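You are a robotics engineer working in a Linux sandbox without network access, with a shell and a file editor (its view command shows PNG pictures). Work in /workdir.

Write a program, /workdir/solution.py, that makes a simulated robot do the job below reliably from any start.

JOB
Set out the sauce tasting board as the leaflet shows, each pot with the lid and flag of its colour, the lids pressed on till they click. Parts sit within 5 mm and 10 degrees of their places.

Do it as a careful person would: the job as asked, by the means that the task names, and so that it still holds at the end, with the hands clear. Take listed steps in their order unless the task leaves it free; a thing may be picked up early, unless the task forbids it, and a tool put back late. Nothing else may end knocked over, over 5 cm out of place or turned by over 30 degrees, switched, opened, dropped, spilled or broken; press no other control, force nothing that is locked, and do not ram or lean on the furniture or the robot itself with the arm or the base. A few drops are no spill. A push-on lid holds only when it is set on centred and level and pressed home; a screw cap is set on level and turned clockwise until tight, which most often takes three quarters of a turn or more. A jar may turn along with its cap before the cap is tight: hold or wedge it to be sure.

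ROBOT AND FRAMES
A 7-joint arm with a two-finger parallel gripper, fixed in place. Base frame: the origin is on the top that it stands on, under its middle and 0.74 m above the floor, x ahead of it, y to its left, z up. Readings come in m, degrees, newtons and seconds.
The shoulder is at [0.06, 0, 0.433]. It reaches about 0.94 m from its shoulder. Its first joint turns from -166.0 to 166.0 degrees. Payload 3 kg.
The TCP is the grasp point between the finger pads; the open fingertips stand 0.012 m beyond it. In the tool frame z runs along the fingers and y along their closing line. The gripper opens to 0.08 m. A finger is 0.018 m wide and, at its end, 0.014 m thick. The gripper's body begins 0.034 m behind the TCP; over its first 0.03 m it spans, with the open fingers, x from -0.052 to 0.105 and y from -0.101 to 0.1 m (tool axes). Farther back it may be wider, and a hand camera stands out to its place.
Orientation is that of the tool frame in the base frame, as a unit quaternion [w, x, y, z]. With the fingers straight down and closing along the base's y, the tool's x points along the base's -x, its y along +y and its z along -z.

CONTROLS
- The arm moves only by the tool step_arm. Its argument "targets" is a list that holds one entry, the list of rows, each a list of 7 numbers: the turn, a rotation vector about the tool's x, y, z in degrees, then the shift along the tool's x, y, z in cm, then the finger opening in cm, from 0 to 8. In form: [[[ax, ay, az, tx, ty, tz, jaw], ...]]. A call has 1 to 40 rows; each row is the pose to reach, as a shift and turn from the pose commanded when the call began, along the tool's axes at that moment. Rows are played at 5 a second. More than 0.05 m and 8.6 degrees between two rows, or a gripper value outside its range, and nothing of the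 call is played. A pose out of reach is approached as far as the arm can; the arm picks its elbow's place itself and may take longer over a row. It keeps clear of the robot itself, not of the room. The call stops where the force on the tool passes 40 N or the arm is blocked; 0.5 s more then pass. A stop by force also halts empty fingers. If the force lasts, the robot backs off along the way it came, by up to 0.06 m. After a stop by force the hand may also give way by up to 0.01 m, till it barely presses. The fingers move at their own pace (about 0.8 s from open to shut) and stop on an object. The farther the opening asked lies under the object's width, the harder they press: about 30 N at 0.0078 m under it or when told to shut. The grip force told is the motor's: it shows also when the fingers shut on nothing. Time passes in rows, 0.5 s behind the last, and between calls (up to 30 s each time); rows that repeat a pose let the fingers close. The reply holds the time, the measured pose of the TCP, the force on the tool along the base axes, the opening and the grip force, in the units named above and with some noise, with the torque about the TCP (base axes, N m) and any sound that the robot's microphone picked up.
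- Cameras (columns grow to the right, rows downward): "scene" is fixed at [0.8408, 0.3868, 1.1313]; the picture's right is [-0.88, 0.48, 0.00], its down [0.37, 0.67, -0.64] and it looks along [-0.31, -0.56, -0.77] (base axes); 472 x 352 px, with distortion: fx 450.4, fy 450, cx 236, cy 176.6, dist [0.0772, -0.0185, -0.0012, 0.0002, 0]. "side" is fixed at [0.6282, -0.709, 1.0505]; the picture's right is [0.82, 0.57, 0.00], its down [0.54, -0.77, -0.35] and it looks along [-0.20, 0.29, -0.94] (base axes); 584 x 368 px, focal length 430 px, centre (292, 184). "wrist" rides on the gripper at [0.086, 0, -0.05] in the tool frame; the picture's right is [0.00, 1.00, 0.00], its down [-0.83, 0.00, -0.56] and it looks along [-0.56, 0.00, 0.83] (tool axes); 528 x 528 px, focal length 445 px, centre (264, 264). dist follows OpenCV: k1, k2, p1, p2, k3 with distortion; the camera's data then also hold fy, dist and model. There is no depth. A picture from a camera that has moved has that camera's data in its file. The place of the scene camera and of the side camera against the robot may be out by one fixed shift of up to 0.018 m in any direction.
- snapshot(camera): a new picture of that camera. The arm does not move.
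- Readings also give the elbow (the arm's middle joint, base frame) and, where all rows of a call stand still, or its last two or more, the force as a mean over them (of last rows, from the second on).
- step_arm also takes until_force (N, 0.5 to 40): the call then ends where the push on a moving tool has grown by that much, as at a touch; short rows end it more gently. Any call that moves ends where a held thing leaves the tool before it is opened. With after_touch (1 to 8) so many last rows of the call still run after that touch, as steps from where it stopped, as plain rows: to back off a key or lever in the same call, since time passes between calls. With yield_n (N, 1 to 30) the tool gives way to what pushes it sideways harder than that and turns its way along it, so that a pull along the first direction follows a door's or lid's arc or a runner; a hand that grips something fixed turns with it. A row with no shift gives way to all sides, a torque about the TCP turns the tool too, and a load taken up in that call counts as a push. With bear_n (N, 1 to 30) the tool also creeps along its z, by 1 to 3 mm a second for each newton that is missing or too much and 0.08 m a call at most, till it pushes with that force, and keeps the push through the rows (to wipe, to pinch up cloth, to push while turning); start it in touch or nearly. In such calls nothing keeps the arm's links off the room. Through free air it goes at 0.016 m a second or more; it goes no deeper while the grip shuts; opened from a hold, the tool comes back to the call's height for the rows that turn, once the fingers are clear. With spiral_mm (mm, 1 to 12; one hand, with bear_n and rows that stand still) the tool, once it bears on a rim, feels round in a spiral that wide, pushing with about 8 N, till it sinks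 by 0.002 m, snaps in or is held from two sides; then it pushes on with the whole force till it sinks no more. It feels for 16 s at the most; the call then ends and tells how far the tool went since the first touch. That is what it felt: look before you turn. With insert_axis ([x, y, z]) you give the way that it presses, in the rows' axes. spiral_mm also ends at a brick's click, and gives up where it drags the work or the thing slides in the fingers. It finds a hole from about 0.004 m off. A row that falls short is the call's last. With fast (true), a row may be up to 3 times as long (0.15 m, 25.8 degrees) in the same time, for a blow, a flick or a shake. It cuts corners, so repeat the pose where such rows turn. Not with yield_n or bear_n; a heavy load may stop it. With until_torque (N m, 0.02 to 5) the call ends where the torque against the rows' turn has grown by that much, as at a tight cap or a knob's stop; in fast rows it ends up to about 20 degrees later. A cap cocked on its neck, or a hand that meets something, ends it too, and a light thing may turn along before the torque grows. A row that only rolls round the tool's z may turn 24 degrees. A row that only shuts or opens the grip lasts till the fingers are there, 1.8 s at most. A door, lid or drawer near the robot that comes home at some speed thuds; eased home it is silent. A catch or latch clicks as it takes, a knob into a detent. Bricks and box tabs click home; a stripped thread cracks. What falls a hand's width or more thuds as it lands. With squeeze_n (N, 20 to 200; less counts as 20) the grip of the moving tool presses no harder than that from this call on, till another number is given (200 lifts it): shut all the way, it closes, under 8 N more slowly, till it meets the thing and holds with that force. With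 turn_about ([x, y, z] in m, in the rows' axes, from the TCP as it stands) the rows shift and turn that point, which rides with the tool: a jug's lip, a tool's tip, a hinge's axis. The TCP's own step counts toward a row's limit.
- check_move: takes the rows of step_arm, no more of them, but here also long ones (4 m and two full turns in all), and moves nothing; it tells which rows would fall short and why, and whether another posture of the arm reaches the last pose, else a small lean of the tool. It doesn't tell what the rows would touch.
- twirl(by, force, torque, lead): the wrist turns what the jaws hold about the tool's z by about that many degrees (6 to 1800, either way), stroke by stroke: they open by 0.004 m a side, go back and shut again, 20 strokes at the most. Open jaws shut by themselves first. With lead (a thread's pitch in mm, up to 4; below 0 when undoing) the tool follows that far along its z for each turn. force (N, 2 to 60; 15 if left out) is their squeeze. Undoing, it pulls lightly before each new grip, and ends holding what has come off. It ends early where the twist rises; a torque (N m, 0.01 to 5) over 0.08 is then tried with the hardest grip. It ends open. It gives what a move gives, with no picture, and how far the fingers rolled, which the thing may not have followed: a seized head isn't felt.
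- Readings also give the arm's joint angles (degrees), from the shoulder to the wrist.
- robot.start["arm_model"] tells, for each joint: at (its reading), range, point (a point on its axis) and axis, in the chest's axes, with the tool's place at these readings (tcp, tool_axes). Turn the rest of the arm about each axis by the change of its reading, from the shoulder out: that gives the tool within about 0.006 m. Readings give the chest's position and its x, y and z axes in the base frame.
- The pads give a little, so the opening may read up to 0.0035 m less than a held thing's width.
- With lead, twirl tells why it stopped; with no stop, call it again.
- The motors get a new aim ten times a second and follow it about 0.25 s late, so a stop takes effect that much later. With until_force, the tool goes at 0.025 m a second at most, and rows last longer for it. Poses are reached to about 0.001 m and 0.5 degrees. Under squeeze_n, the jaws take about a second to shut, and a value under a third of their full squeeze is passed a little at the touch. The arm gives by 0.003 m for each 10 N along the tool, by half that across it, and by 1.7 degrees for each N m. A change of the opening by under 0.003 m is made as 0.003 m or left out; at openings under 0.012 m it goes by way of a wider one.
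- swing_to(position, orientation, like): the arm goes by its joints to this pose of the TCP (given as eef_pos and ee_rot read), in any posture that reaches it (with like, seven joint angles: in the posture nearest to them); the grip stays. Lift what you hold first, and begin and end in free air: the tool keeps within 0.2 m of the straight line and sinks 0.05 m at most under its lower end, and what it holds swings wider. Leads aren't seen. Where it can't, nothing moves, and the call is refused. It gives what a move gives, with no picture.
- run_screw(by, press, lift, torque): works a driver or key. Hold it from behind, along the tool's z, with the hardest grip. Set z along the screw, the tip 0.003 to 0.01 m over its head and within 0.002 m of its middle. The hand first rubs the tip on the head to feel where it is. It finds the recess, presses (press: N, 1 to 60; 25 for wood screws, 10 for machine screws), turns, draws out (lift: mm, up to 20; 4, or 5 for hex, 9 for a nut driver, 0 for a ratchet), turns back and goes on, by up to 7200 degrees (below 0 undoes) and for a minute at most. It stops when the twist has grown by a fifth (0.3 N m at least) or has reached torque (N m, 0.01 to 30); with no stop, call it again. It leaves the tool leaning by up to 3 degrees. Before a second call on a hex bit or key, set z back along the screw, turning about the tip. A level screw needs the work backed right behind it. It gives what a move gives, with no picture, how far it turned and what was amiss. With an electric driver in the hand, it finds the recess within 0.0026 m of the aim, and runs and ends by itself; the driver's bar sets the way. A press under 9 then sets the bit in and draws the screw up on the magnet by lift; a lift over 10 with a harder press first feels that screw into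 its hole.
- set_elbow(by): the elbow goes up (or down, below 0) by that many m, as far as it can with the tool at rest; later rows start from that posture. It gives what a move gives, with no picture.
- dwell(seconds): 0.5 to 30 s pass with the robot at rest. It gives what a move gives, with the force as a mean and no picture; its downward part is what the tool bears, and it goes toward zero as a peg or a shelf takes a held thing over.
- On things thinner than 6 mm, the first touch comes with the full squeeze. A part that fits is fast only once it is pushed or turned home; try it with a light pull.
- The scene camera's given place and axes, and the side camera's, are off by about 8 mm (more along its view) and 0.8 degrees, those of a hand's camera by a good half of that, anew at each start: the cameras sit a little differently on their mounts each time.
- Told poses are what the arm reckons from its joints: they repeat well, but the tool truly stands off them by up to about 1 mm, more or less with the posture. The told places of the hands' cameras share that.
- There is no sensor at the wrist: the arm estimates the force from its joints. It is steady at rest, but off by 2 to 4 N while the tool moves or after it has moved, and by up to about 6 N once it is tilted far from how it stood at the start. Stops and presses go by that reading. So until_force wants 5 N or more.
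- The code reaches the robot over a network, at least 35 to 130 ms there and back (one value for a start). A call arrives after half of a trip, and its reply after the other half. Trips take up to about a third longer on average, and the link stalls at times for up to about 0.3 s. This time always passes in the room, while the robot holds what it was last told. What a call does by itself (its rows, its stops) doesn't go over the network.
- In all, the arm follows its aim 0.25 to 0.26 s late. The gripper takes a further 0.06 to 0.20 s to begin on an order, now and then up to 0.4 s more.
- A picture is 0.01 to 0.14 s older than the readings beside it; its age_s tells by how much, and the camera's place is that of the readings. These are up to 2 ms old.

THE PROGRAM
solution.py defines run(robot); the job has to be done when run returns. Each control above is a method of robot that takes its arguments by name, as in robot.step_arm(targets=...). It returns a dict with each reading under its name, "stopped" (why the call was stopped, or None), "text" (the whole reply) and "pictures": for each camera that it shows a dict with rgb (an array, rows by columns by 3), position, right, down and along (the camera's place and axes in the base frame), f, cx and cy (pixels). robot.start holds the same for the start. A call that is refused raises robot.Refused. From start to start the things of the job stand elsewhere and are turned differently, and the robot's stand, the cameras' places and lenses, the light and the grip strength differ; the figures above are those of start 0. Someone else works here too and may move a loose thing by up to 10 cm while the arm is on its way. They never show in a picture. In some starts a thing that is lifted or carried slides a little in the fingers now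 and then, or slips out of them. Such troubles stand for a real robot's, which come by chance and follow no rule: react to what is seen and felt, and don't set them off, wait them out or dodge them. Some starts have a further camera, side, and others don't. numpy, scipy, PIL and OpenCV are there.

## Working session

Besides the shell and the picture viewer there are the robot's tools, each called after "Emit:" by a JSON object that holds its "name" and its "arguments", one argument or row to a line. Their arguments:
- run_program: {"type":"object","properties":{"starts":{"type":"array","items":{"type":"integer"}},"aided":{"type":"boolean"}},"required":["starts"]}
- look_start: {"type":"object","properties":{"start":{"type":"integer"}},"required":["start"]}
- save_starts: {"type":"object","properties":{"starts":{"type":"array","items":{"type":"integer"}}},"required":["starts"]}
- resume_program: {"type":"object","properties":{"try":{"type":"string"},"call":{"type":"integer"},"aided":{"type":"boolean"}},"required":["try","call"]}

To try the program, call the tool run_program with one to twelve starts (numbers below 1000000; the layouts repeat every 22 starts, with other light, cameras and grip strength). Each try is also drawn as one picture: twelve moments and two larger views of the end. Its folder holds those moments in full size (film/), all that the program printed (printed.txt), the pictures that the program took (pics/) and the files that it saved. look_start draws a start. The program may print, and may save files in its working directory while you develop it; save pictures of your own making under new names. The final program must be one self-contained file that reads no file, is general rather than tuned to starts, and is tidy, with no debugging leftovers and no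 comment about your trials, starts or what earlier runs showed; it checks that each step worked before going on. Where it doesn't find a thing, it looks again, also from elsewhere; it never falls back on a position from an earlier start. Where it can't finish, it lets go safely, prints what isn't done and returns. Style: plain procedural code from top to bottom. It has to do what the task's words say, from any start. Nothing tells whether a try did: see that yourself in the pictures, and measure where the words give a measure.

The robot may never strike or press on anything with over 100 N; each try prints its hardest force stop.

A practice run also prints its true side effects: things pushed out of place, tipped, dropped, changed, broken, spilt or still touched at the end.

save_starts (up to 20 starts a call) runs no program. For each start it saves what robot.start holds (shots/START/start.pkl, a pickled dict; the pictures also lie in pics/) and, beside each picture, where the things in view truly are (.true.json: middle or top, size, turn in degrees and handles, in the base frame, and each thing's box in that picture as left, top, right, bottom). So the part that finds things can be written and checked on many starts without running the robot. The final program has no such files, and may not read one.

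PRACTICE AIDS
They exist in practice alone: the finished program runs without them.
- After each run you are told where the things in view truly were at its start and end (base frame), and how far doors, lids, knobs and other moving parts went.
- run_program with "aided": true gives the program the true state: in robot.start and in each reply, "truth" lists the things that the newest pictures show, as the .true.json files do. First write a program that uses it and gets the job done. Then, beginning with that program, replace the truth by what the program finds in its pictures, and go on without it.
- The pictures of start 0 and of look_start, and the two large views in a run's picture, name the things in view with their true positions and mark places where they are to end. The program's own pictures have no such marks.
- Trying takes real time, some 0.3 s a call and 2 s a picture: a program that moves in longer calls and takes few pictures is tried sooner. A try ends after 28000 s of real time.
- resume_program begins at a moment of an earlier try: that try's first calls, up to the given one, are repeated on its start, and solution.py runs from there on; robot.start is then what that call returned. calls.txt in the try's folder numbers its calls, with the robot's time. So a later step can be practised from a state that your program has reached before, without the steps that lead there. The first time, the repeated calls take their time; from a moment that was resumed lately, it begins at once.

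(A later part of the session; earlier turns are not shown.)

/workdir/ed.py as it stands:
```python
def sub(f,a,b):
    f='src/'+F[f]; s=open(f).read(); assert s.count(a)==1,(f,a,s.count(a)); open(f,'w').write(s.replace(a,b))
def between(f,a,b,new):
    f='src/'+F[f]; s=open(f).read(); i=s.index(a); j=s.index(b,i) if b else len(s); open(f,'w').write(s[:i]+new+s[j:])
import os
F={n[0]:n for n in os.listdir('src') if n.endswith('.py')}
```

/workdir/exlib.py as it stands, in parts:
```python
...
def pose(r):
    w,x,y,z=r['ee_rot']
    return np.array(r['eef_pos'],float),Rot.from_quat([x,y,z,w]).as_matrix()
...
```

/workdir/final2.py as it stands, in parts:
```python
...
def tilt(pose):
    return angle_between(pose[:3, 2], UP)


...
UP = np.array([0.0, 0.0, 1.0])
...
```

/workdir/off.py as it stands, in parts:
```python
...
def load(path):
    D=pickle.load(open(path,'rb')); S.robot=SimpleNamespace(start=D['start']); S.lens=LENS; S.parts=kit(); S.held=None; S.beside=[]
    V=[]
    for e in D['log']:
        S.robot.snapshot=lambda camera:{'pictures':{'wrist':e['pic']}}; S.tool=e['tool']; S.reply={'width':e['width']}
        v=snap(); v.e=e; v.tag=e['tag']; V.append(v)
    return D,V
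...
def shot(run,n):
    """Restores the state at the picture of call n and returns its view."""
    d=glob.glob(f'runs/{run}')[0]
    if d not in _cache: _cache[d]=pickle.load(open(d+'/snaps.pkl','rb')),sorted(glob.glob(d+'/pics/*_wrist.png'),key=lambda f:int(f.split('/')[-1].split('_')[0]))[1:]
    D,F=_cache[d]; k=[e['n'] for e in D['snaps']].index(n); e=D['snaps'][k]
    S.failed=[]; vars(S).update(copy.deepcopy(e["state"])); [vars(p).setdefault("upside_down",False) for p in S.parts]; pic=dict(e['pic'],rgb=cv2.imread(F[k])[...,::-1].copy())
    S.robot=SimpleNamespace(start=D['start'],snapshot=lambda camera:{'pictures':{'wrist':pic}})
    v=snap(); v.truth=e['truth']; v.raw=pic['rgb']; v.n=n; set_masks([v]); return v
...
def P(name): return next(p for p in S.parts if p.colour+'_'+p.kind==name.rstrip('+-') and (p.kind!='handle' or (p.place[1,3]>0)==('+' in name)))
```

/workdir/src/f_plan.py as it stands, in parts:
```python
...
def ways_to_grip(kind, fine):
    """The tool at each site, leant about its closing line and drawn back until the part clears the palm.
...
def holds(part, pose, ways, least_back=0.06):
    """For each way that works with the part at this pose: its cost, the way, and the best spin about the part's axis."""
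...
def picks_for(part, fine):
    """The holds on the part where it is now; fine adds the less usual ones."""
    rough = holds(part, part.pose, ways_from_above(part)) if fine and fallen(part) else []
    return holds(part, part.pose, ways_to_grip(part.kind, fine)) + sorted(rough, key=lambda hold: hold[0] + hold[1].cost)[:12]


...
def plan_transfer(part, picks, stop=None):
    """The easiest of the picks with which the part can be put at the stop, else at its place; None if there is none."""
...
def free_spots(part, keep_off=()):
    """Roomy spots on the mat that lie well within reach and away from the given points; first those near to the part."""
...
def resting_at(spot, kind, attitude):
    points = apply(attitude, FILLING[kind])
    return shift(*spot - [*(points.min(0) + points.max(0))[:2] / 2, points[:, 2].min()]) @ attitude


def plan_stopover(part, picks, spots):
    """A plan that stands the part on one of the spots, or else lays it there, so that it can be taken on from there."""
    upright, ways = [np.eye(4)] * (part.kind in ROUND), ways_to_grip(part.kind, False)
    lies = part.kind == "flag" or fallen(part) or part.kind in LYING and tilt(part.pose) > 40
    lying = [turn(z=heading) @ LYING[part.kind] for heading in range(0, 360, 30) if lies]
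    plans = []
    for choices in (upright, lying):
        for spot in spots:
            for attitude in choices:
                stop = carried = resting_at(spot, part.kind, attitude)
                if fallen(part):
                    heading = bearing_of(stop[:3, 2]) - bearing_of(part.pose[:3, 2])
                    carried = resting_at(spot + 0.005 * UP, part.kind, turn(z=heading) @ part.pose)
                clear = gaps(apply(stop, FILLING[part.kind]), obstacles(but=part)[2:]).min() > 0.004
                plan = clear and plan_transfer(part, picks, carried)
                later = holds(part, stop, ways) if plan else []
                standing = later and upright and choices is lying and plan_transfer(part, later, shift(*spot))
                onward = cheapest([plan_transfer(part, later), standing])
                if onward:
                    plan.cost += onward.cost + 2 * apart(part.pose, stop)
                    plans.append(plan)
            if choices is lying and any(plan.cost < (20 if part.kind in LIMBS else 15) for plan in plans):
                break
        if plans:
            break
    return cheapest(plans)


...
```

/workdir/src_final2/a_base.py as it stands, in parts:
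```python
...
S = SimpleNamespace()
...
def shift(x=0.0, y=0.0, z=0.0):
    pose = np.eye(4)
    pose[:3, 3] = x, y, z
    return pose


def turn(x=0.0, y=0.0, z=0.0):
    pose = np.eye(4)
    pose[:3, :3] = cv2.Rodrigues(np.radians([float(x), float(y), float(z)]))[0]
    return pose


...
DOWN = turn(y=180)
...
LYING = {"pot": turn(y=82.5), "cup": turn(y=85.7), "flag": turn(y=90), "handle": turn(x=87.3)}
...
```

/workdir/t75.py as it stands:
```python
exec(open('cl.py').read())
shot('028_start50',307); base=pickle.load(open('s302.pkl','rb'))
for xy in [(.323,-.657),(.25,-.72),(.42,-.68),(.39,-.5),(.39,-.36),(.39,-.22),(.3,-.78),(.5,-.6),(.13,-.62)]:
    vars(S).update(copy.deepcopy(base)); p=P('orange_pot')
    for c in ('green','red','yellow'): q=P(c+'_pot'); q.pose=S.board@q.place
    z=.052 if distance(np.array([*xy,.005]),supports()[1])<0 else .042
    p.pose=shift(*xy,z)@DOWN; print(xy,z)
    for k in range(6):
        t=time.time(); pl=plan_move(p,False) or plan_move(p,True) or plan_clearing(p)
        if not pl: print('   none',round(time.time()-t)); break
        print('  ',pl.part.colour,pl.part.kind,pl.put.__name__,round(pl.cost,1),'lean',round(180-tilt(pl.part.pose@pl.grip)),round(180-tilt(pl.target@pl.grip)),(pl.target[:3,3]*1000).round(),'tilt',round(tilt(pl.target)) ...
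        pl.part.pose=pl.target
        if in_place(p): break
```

```bash
cd /workdir && sed -n '/^PALM/,/^def hand/p' src/a_base.py src/b_motion.py | head -40; cat > t76.py <<'E'
exec(open('cl.py').read())
shot('028_start50',307); base=pickle.load(open('s302.pkl','rb'))
vars(S).update(copy.deepcopy(base)); p=P('orange_pot')
for c in ('green','red','yellow'): q=P(c+'_pot'); q.pose=S.board@q.place
P('orange_cup').pose=None
def nm(w): return (round(np.degrees(np.arctan2(w.pose[2,0],-w.pose[2,2]))),tuple((w.pose[[0,2],3]*1000).round().tolist()))
print([nm(w) for w in ways_to_grip('pot',True) if w.width==.049])
for xy in [(.323,-.657),(.25,-.62)]:
    p.pose=shift(*xy,.052)@DOWN
    pk=picks_for(p,True); print([(round(c,1),nm(w)) for c,w,s in pk])
    for spot in free_spots(p)[:3]:
        print(spot)
        for h in range(0,360,30):
            stop=resting_at(spot,'pot',turn(z=h)@LYING['pot']); pl=plan_transfer(p,pk,stop)
            later=holds(p,stop,ways_to_grip('pot',False))
            print('  ',h,pl and (round(pl.cost,1),nm(pl.way)),sorted({nm(w)[0] for c,w,s in later}))
E
timeout 550 python3 t76.py
```

```text
PALM = np.vstack([skin(-0.022, 0.022, -0.1, 0.1, -0.034, -0.034), skin(-0.029, 0.029, -0.103, 0.103, -0.11, -0.045),
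                  skin(-0.053, -0.03, -0.02, 0.02, -0.08, -0.038), skin(0.03, 0.106, -0.016, 0.016, -0.075, -0.034),
                  cone(0.085, 0.095, -0.11, -0.15), cone(0.06, 0.06, -0.2, -0.28)])
FINGER = np.vstack([grid(-0.009 - slant / 8, 0.009 + slant / 8, slant / 2, 0.014 + slant, z, z, 0.005)
                    for z in np.linspace(-0.032, 0.012, 10) for slant in [np.interp(z, [-0.03, -0.008], [0.014, 0])]])


def fingers(opening):
    return [(FINGER + [0, opening / 2, 0]) * [1, side, 1] for side in (1, -1)]


def hand(opening):
[(-144, (0.0, 16.0)), (-138, (0.0, 16.0)), (-132, (0.0, 16.0)), (-126, (0.0, 16.0)), (-120, (0.0, 16.0)), (120, (0.0, 16.0)), (126, (0.0, 16.0)), (132, (0.0, 16.0)), (138, (0.0, 16.0)), (144, (0.0, 16.0))]
[(np.float64(4.4), (-132, (-4.0, 24.0))), (np.float64(0.9), (-144, (0.0, 16.0))), (np.float64(1.2), (-138, (0.0, 16.0))), (np.float64(1.9), (-132, (0.0, 16.0))), (np.float64(4.2), (-126, (0.0, 16.0)))]
[ 0.26 -0.62  0.01]
   0 None [-108, -96, -84, -72, -60, -48, -36, 60, 72, 84, 96, 108, 120, 132]
   30 None [-108, -96, -84, -72, -60, -48, -36, 60, 72, 84, 96, 108, 120, 132]
   60 None [-108, -96, -84, -72, -60, -48, 72, 84, 96, 108, 120, 132]
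   90 None [-108, -96, -84, -72, -60, -48, 72, 84, 96, 108]
   120 None [-108, -96, -84, -72, -60, -48, 72, 84, 96, 108]
   150 None [-108, -96, -84, -72, -60, -48, -36, 48, 60, 72, 84, 96, 108, 120]
   180 None [-108, -96, -84, -72, -60, -48, -36, 48, 60, 72, 84, 96, 108, 120, 132]
   210 None [-108, -96, -84, -72, -60, -48, -36, 60, 72, 84, 96, 108, 120, 132]
   240 None [-96, -84, -72, -60, -48, 60, 72, 84, 96, 108, 120, 132]
   270 None [-96, -84, -72, -60, 60, 72, 84, 96, 108, 120]
   300 None [-96, -84, -72, -60, 60, 72, 84, 96, 108, 120, 132]
   330 None [-108, -96, -84, -72, -60, -48, 60, 72, 84, 96, 108, 120, 132]
[ 0.34 -0.62  0.01]
   0 None [-108, -96, -84, -72, -60, -48, 60, 72, 84, 96, 108, 120, 132]
   30 None [-108, -96, -84, -72, -60, -48, -36, 60, 72, 84, 96, 108, 120, 132]
   60 None [-108, -96, -84, -72, -60, -48, 60, 72, 84, 96, 108, 120]
   90 None [-108, -96, -84, -72, -60, -48, 72, 84, 96, 108]
   120 None [-108, -96, -84, -72, -60, -48, 72, 84, 96, 108]
   150 None [-108, -96, -84, -72, -60, -48, 60, 72, 84, 96, 108]
   180 None [-108, -96, -84, -72, -60, -48, -36, 60, 72, 84, 96, 108, 120, 132]
   210 None [-108, -96, -84, -72, -60, -48, -36, 60, 72, 84, 96, 108, 120, 132]
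   240 None [-108, -96, -84, -72, -60, 60, 72, 84, 96, 108, 120]
   270 None [-96, -84, -72, -60, 60, 72, 84, 96, 108, 120]
   300 None [-96, -84, -72, 72, 84, 96, 108, 120]
   330 None [-108, -96, -84, -72, -60, 60, 72, 84, 96, 108, 120, 132]
[ 0.43 -0.18  0.01]
   0 None [-84, -48, -36, -24, 48, 84]
   30 None [-84, -72, -60, -48, -36, 48, 60, 72, 84]
   60 None [-108, -96, -84, -72, -60, -48, -36, 60, 72, 84, 96, 108]
   90 None [-84, -60, -48, -36, 60, 72, 84, 96]
   120 None [-108, -96, -84, -72, -60, 60, 72, 84, 96, 108]
   150 None [-96, -84, -72, 72, 84, 96]
   180 None [-108, -84, 84, 108]
   210 None [108, 120, 132]
   240 None [-96, -84, -72, 72, 84, 96, 108, 120, 132]
   270 None [-108, -96, 108, 120, 132]
   300 None [-96, -84, 72, 84, 96, 120]
   330 None [-96, -84, 84, 96]
[(np.float64(4.4), (-132, (-4.0, 24.0))), (np.float64(0.8), (-144, (0.0, 16.0))), (np.float64(1.2), (-138, (0.0, 16.0))), (np.float64(2.6), (-132, (0.0, 16.0))), (np.float64(5.5), (-126, (0.0, 16.0))), (np.float64(5.2), (144, (0.0, 16.0)))]
[ 0.24 -0.62  0.01]
   0 None [-108, -96, -84, -72, -60, -48, -36, 60, 72, 84, 96, 108, 120, 132]
   30 None [-108, -96, -84, -72, -60, -48, -36, 60, 72, 84, 96, 108, 120, 132]
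   60 None [-108, -96, -84, -72, -60, -48, 72, 84, 96, 108, 120, 132]
   90 None [-108, -96, -84, -72, -60, -48, 72, 84, 96, 108]
   120 None [-108, -96, -84, -72, -60, -48, 72, 84, 96, 108]
   150 None [-108, -96, -84, -72, -60, -48, -36, 48, 60, 72, 84, 96, 108, 120]
   180 None [-108, -96, -84, -72, -60, -48, 48, 60, 72, 84, 96, 108, 120, 132]
   210 None [-108, -96, -84, -72, -60, -48, -36, 72, 84, 96, 108, 120, 132]
   240 None [-96, -84, -72, -60, -48, 60, 72, 84, 96, 108, 120]
   270 None [-96, -84, -72, -60, 60, 72, 84, 96, 108, 120]
   300 None [-96, -84, -72, -60, 60, 72, 84, 96, 108, 120, 132]
   330 None [-108, -96, -84, -72, -60, -48, 60, 72, 84, 96, 108, 120, 132]
[ 0.31 -0.61  0.01]
   0 None [-108, -96, -84, -72, -60, -48, -36, 60, 72, 84, 96, 108, 120, 132]
   30 None [-108, -96, -84, -72, -60, 60, 72, 84, 96, 108, 120, 132]
   60 None [-108, -96, -84, -72, -60, -48, 72, 84, 96, 108, 120, 132]
   90 None [-108, -96, -84, -72, -60, -48, 84, 96, 108]
   120 None [-108, -96, -84, -72, -60, -48, 72, 84, 96, 108]
   150 None [-108, -96, -84, -72, -60, 60, 72, 84, 96, 108, 120]
   180 None [-108, -96, -84, -72, -60, -48, -36, 60, 72, 84, 96, 108, 120, 132]
   210 None [-108, -96, -84, -72, -60, -48, -36, 60, 72, 84, 96, 108, 120, 132]
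   240 None [-96, -84, -72, -60, -48, 60, 72, 84, 96, 108, 120]
   270 None [-96, -84, -72, -60, 60, 72, 84, 96, 108, 120]
   300 None [-96, -84, -72, -60, 60, 72, 84, 96, 108, 120]
   330 None [-108, -96, -84, -72, -60, 60, 72, 84, 96, 108, 120, 132]
[ 0.43 -0.18  0.01]
   0 None [-84, -48, -36, -24, 48, 84]
   30 None [-84, -72, -60, -48, -36, 48, 60, 72, 84]
   60 None [-108, -96, -84, -72, -60, -48, -36, 60, 72, 84, 96, 108]
   90 None [-84, -60, -48, -36, 60, 72, 84, 96]
   120 None [-108, -96, -84, -72, -60, 60, 72, 84, 96, 108]
   150 None [-96, -84, -72, 72, 84, 96]
   180 None [-108, -84, 84, 108]
   210 None [108, 120, 132]
   240 None [-96, -84, -72, 72, 84, 96, 108, 120, 132]
   270 None [-108, -96, 108, 120, 132]
   300 None [-96, -84, 72, 84, 96, 120]
   330 None [-96, -84, 84, 96]
```

```bash
cd /workdir && cat > e1.py <<'E'
exec(open('ed.py').read())
sub('f','''                    carried = resting_at(spot + 0.005 * UP, part.kind, turn(z=heading) @ part.pose)
''','''                    carried = resting_at(spot + 0.005 * UP, part.kind, turn(z=heading) @ part.pose)
                elif choices is lying and tilt(part.pose) > 135:
                    carried = resting_at(spot, part.kind, attitude @ turn(y=20))
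''')
sub('f','''    """A plan that stands the part on one of the spots, or else lays it there, so that it can be taken on from there."""''',
'''    """A plan that stands the part on one of the spots, or else lays it there, so that it can be taken on from there.

    An upturned pot is set on its rim, tipped so far that it sinks on to its side.
    """''')
E
python3 e1.py; timeout 570 python3 t75.py
```

```text
(no output)
```

```bash
cd /workdir && (timeout 500 python3 -u t75.py > o75.txt 2>&1; cat o75.txt)
```

```text
(0.323, -0.657) 0.052
   orange pot set_down 19.9 lean 54 29 [400. -82.  44.] tilt 102 [ 0.  0. 16.] 31 s
   orange pot set_down 12.0 lean 19 2 [ 432. -204.   30.] tilt 83 [ 0.  0. 34.] 10 s
   orange pot insert 6.7 lean 47 36 [ 319. -399.   22.] tilt 0 [ 0.  0. 43.] 1 s
(0.25, -0.72) 0.052
   orange pot set_down 20.8 lean 54 29 [400. -82.  44.] tilt 102 [ 0.  0. 16.] 39 s
   orange pot set_down 12.0 lean 19 2 [ 432. -204.   30.] tilt 83 [ 0.  0. 34.] 11 s
   orange pot insert 6.7 lean 47 36 [ 319. -399.   22.] tilt 0 [ 0.  0. 43.] 1 s
(0.42, -0.68) 0.052
   orange cup set_down 4.6 lean 0 0 [ 242. -623.   10.] tilt 0 [-0.  0. 61.] 89 s
   orange pot set_down 18.2 lean 48 31 [ 333. -635.   44.] tilt 102 [ 0.  0. 16.] 35 s
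   orange pot set_down 10.2 lean 7 14 [ 333. -635.   30.] tilt 83 [ 0.  0. 34.] 9 s
   orange pot insert 6.0 lean 47 36 [ 319. -399.   22.] tilt 0 [ 0.  0. 43.] 1 s
(0.39, -0.5) 0.052
   orange flag set_down 32.1 lean 60 30 [ 393. -183.   12.] tilt 90 [14.  0. 68.] 52 s
   orange cup set_down 4.5 lean 0 0 [ 312. -663.   10.] tilt 0 [-0.  0. 61.] 52 s
   none 52
(0.39, -0.36) 0.052
   none 6
(0.39, -0.22) 0.052
   yellow lid set_down 6.8 lean 12 12 [422. -43.  10.] tilt 0 [-2.  0. 16.] 76 s
```

```bash
cd /workdir && sed -n 44,62p runs/029_start302/calls.txt | tr '\n' ';'; tail -1 runs/029_start302/calls.txt; python3 build.py; cat src/zz_chaos.py; cat chaos_flip.py
```

```text
44 96.3 s step_arm;45 98.3 s step_arm;46 98.6 s check_move;47 102.4 s step_arm;48 102.5 s snapshot;49 102.7 s check_move;50 105.9 s step_arm;51 105.9 s snapshot;52 106.2 s check_move;53 109.8 s step_arm;54 109.8 s snapshot;55 135.2 s check_move;56 138.0 s step_arm;57 138.1 s check_move;58 138.2 s snapshot;59 138.5 s check_move;60 144.1 s step_arm;61 145.3 s step_arm;62 145.4 s snapshot;506 1023.0 s step_arm
1717 lines

# dev only: drops the first lid between the board and the flag rack
_C=SimpleNamespace(done=False)
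_pick0=pick
def pick(plan):
    r=_pick0(plan); p=plan.part
    if r and p.kind=='lid' and not _C.done:
        _C.done=True; rng=np.random.default_rng(int(abs(S.robot.start['eef_pos'][0]*1e5+S.robot.start['eef_pos'][1]*1e7)))
        at=apply(S.station,[.117,rng.uniform(-.1,.1),.05]); t=plan.target.copy(); t[:3,3]=at
        while gaps(apply(t@S.grip,hand(.075)),obstacles()).min()<.004: t[2,3]+=.003
        travel(t@S.grip)
        if S.held:
            _log('!chaos',_nm(p)); S.held=None; S.jaw=min(.08,S.width+.012); play([S.aim]*4); move(shift(z=.05)@S.aim); S.held=p; S.jaw=0; play([S.aim]*5)
        return False
    return r

# dev only: turns lids over on purpose so that turning them back can be practised
_C=SimpleNamespace(forced=None)
_conf0=confirm; _play0=play
def confirm(p):
    r=_conf0(p)
    if p is _C.forced: p.upside_down=True
    return r
_let0=let_go
def let_go(o): _C.forced=None; _let0(o)
def set_out():
    for part in S.parts: search(part)
    do_step('pot')
    for lid in S.parts[4:8][::2]:
        search(lid)
        if lid.pose is None: continue
        lid.upside_down=True; plan=plan_move(lid,False)
        if plan: _C.forced=lid; _log('!forced',_nm(lid)); carry_out(plan)
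        if not plan or _C.forced: lid.upside_down=False
        _C.forced=None
    do_step('lid')
_pick0=pick; _C.k=0
def pick(plan):
    global PINCH
    if plan.put is turn_over: PINCH=(.002,.0035,.005)[_C.k%3]; _C.k+=1; _log('!pinch',PINCH)
    return _pick0(plan)
```

Emit:
{"name": "resume_program", "arguments": {
  "try": "029_start302",
  "call": 59,
  "aided": true
}}

```text
start 302: the program ran to its end; ended at 1006 s after 419 calls; force stops 0; side effects: none; picture: runs/030_start302/film.png
truly, at the start (base frame, m): maple sauce pot middle [0.485, -0.72, 0.031], turned -77.0 degrees; yellow flag middle [0.44, -0.326, 0.05], turned 90.0 degrees; ginger sauce pot middle [0.345, -0.685, 0.031], turned 90.0 degrees; orange flag middle [0.44, -0.462, 0.05], turned 90.0 degrees; chilli sauce pot middle [0.524, -0.567, 0.022], turned -84.0 degrees; red flag middle [0.44, -0.258, 0.05], turned 90.0 degrees; herb sauce pot middle [0.236, -0.613, 0.031], turned 92.0 degrees; green flag middle [0.44, -0.394, 0.05], turned 90.0 degrees; celery cup middle [0.102, -0.698, 0.022], turned -95.0 degrees; carrot cup middle [0.375, -0.597, 0.055], turned -28.0 degrees; board handle middle [0.238, -0.12, 0.046], turned 90.0 degrees; board handle middle [0.238, -0.04, 0.046], turned 90.0 degrees; yellow pot lid middle [0.355, -0.123, 0.016], turned 90.0 degrees; orange pot lid middle [0.48, -0.113, 0.016], turned -1.0 degrees; red pot lid middle [0.367, 0.009, 0.016], turned 5.0 degrees; green pot lid middle [0.495, -0.027, 0.014], turned 71.0 degrees
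truly, at the end (base frame, m): maple sauce pot middle [0.317, -0.469, 0.043], turned 152.0 degrees; yellow flag middle [0.269, -0.468, 0.062], turned -90.0 degrees; ginger sauce pot middle [0.317, -0.396, 0.043], turned -65.0 degrees; orange flag middle [0.27, -0.396, 0.062], turned 90.0 degrees; chilli sauce pot middle [0.317, -0.324, 0.043], turned 103.0 degrees; red flag middle [0.271, -0.324, 0.062], turned 90.0 degrees; herb sauce pot middle [0.318, -0.252, 0.043], turned 88.0 degrees; green flag middle [0.267, -0.252, 0.062], turned 90.0 degrees; celery cup middle [0.227, -0.432, 0.067], turned -103.0 degrees; carrot cup middle [0.226, -0.289, 0.067], turned -35.0 degrees; board handle middle [0.276, -0.204, 0.058], turned 90.0 degrees; board handle middle [0.275, -0.516, 0.058], turned 89.0 degrees; yellow pot lid middle [0.317, -0.469, 0.062], turned -160.0 degrees; orange pot lid middle [0.317, -0.396, 0.062], turned -60.0 degrees; red pot lid middle [0.317, -0.324, 0.062], turned -46.0 degrees; green pot lid middle [0.318, -0.252, 0.062], turned -128.0 degrees
The board is set out.
```

```bash
cd /workdir; grep -E "orange_pot|see_held" runs/030_start302/log.txt | grep -v "fit orange_pot 32" | awk '$1<520' | cut -c1-170 | tail -40
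```

```text
 184.6 #33  . fit orange_pot 149 0.29 at [321 -655 31] tilt 180 err [1.4 -0.3 0.3] ttilt 180
 233.2 #43   see_held [-0.0 -0.6 -0.8][0.2 -0.4 0.0] [0.62, 0.55, 0.62, 0.05, 0.55] at [317 -252 88] tilt 0 err [0.8 -0.3 0.1] ttilt 1
 235.8 #45   see_held [1.0 -0.0 -0.9][-0.0 -0.4 -0.0] [0.66, 0.45, 0.66, 0.45, 0.06] at [316 -252 65] tilt 1 err [0.1 0.1 1.2] ttilt 1
 284.0 #61   see_held [0.9 -0.6 -1.4][0.1 0.0 0.0] [0.64, 0.56, 0.37, 0.33, 0.32] at [317 -469 90] tilt 0 err [0.7 -0.7 0.6] ttilt 0
 286.8 #63   see_held [-0.9 -0.1 0.8][0.3 0.2 0.1] [0.73, 0.65, 0.74, 0.35, 0.3] at [318 -469 64] tilt 0 err [0.7 -0.8 -0.1] ttilt 0
 340.7 #78  see_held [-0.3 -0.4 -0.2][-0.0 0.0 0.2] [0.57, 0.48, 0.42, 0.42, 0.48] at [232 -608 61] tilt 83 err [0.5 -0.1 0.4] ttilt 82
 370.1 #93   see_held [-0.1 -0.4 -0.1][-0.4 -0.2 0.3] [0.61, 0.61, 0.62, 0.61, 0.59] at [316 -324 88] tilt 1 err [0.4 0.6 0.3] ttilt 1
 372.6 #95   see_held [0.9 -0.2 -0.8][-0.1 -1.0 0.1] [0.67, 0.67, 0.65, 0.61, 0.67] at [318 -325 66] tilt 1 err [0.9 0.5 0.6] ttilt 1
 380.7 #99 == PLAN orange_pot PARK cost 20.5 lean 54,29 FINE
 419.9 #104  confirm orange_pot 0.06 at [321 -655 31] tilt 179 err [0.5 0.1 0.3] ttilt 180 moved [-0.9 0.6 0.1]  
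 436.9 #111  see_held [4.4 -0.7 -3.5][0.2 -0.4 0.3] [0.48, 0.51, 0.54, 0.44, 0.54] at [407 -68 69] tilt 102 err [-1.5 -4.8 1.5] ttilt 102
 444.6 #115  !confirm orange_pot -0.16 LOST was at [408 -62 39] tilt 102 err [-0.8 -1.1 6.4] ttilt 81  
 460.5 #125 == PLAN orange_pot final cost 7.4 lean 45,36 
 467.3 #129  confirm orange_pot 0.08 at [410 -61 33] tilt 81 err [1.3 0.5 0.1] ttilt 81 moved [0.4 0.5 0.3]  
 481.0 #135   see_held [-0.4 -0.3 -0.0][-0.3 -0.2 0.2] [0.52, 0.56, 0.37, 0.56, 0.51] at [316 -396 88] tilt 1 err [0.6 0.0 1.6] ttilt 1
 483.5 #137   see_held [0.7 -0.3 -0.5][-0.1 -0.5 0.1] [0.59, 0.59, 0.56, 0.59, 0.17] at [318 -397 64] tilt 1 err [0.9 -0.5 0.8] ttilt 1
 487.1 #138  insert orange_pot pecks 1 
 491.3 #141  confirm orange_pot 0.26 at [318 -396 44] tilt 0 err [1.6 -0.1 0.9] ttilt 0 moved [-0.6 0.1 0.4] inplace 
 514.3 #152   see_held [-0.5 -0.6 -0.7][-0.2 0.0 0.0] [0.68, 0.68, 0.62, 0.34, 0.36] at [318 -397 101] tilt 1 err [-0.0 -0.3 1.5] ttilt 0
 517.2 #154   see_held [0.0 -0.1 0.0][0.1 0.0 0.0] [0.72, 0.72, 0.72, 0.32, 0.72] at [317 -396 77] tilt 0 err [0.3 -0.3 1.0] ttilt 0
```

```bash
cd /workdir && cat chaos_drop.py; grep -h -B3 "left the tool" runs/02[15678]_*/log.txt | grep -E "left the tool" | sed -E 's/.*step_ ([0-9]+) +(\{[^}]*\})? *\[([^]]*)\].*row ([0-9]+).*/\3 row \4 of \1/' | tr '\n' ';'
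```

```text
# dev only: lets go of parts in mid-carry so that the recovery can be practised
_C=SimpleNamespace(rng=None,left={'pot':1,'lid':1,'flag':3,'cup':1,'handle':2},rows=None,done=set())
_pick0=pick; _play0=play
def pick(plan):
    if _C.rng is None: _C.rng=np.random.default_rng(int(abs(S.robot.start['eef_pos'][0]*1e5+S.robot.start['eef_pos'][1]*1e7)))
    k=plan.part.kind; _C.rows=None
    if _C.left[k] and id(plan.part) not in _C.done and _C.rng.random()<{'pot':.2,'lid':.3,'flag':.6,'cup':.4,'handle':.7}[k]: _C.rows=int(_C.rng.choice([6,6,6,9,12,15,18,22]))
    return _pick0(plan)
def play(poses,**o):
    if S.held and _C.rows is not None and not o:
        if len(poses)<_C.rows: _C.rows-=len(poses)
        else:
            p=S.held; _play0(poses[:_C.rows]); _C.rows=None; _C.left[p.kind]-=1; _C.done.add(id(p))
            if S.held:
                _log('!chaos',_nm(p)); S.held=None; S.jaw=min(.08,S.width+.012); _play0([S.aim]*4); S.held=p; S.jaw=0; _play0([S.aim]*5)
            return False
    return _play0(poses,**o)
_do0=do_step
def do_step(kind): _do0(kind); return True
def set_out():
    for part in S.parts: search(part)
    all(map(do_step, ("pot", "lid", "flag", "cup", "handle"))); look_over(survey_views())
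236.3 -120.0 115.7 row 7 of 7;387.3 -549.0 101.4 row 3 of 15;343.5 134.3 128.2 row 7 of 22;287.7 -54.9 191.1 row 5 of 25;543.1 -299.7 131.2 row 15 of 24;354.9 -735.4 153.9 row 4 of 19;179.6 -795.0 65.5 row 6 of 6;445.8 -156.9 101.0 row 10 of 21;735.0 499.3 92.7 row 15 of 27;62.9 451.3 65.6 row 31 of 31;377.9 137.6 161.5 row 11 of 24;325.2 224.8 190.5 row 5 of 15;333.6 -310.3 166.3 row 7 of 11;303.4 -615.0 112.3 row 6 of 6;432.1 -118.5 110.4 row 8 of 15;233.3 -587.9 192.2 row 7 of 20;226.6 -687.8 67.6 row 6 of 10;264.8 -620.8 100.7 row 14 of 15;582.5 324.4 100.8 row 7 of 13;618.4 502.5 84.7 row 6 of 6;456.1 410.7 164.8 row 14 of 22;208.7 -623.7 112.7 row 5 of 6;697.3 500.3 93.1 row 19 of 28;
```

```bash
cd /workdir && cp src/zz_chaos.py chaos_gully.py && sed "s/'flag':3,/'flag':2,/; s/{'pot':.2,'lid':.3,'flag':.6,'cup':.4,'handle':.7}/{'pot':.25,'lid':.3,'flag':.4,'cup':.4,'handle':.6}/" chaos_drop.py > src/zz_chaos.py && python3 build.py chaos
```

```text
1740 lines
```

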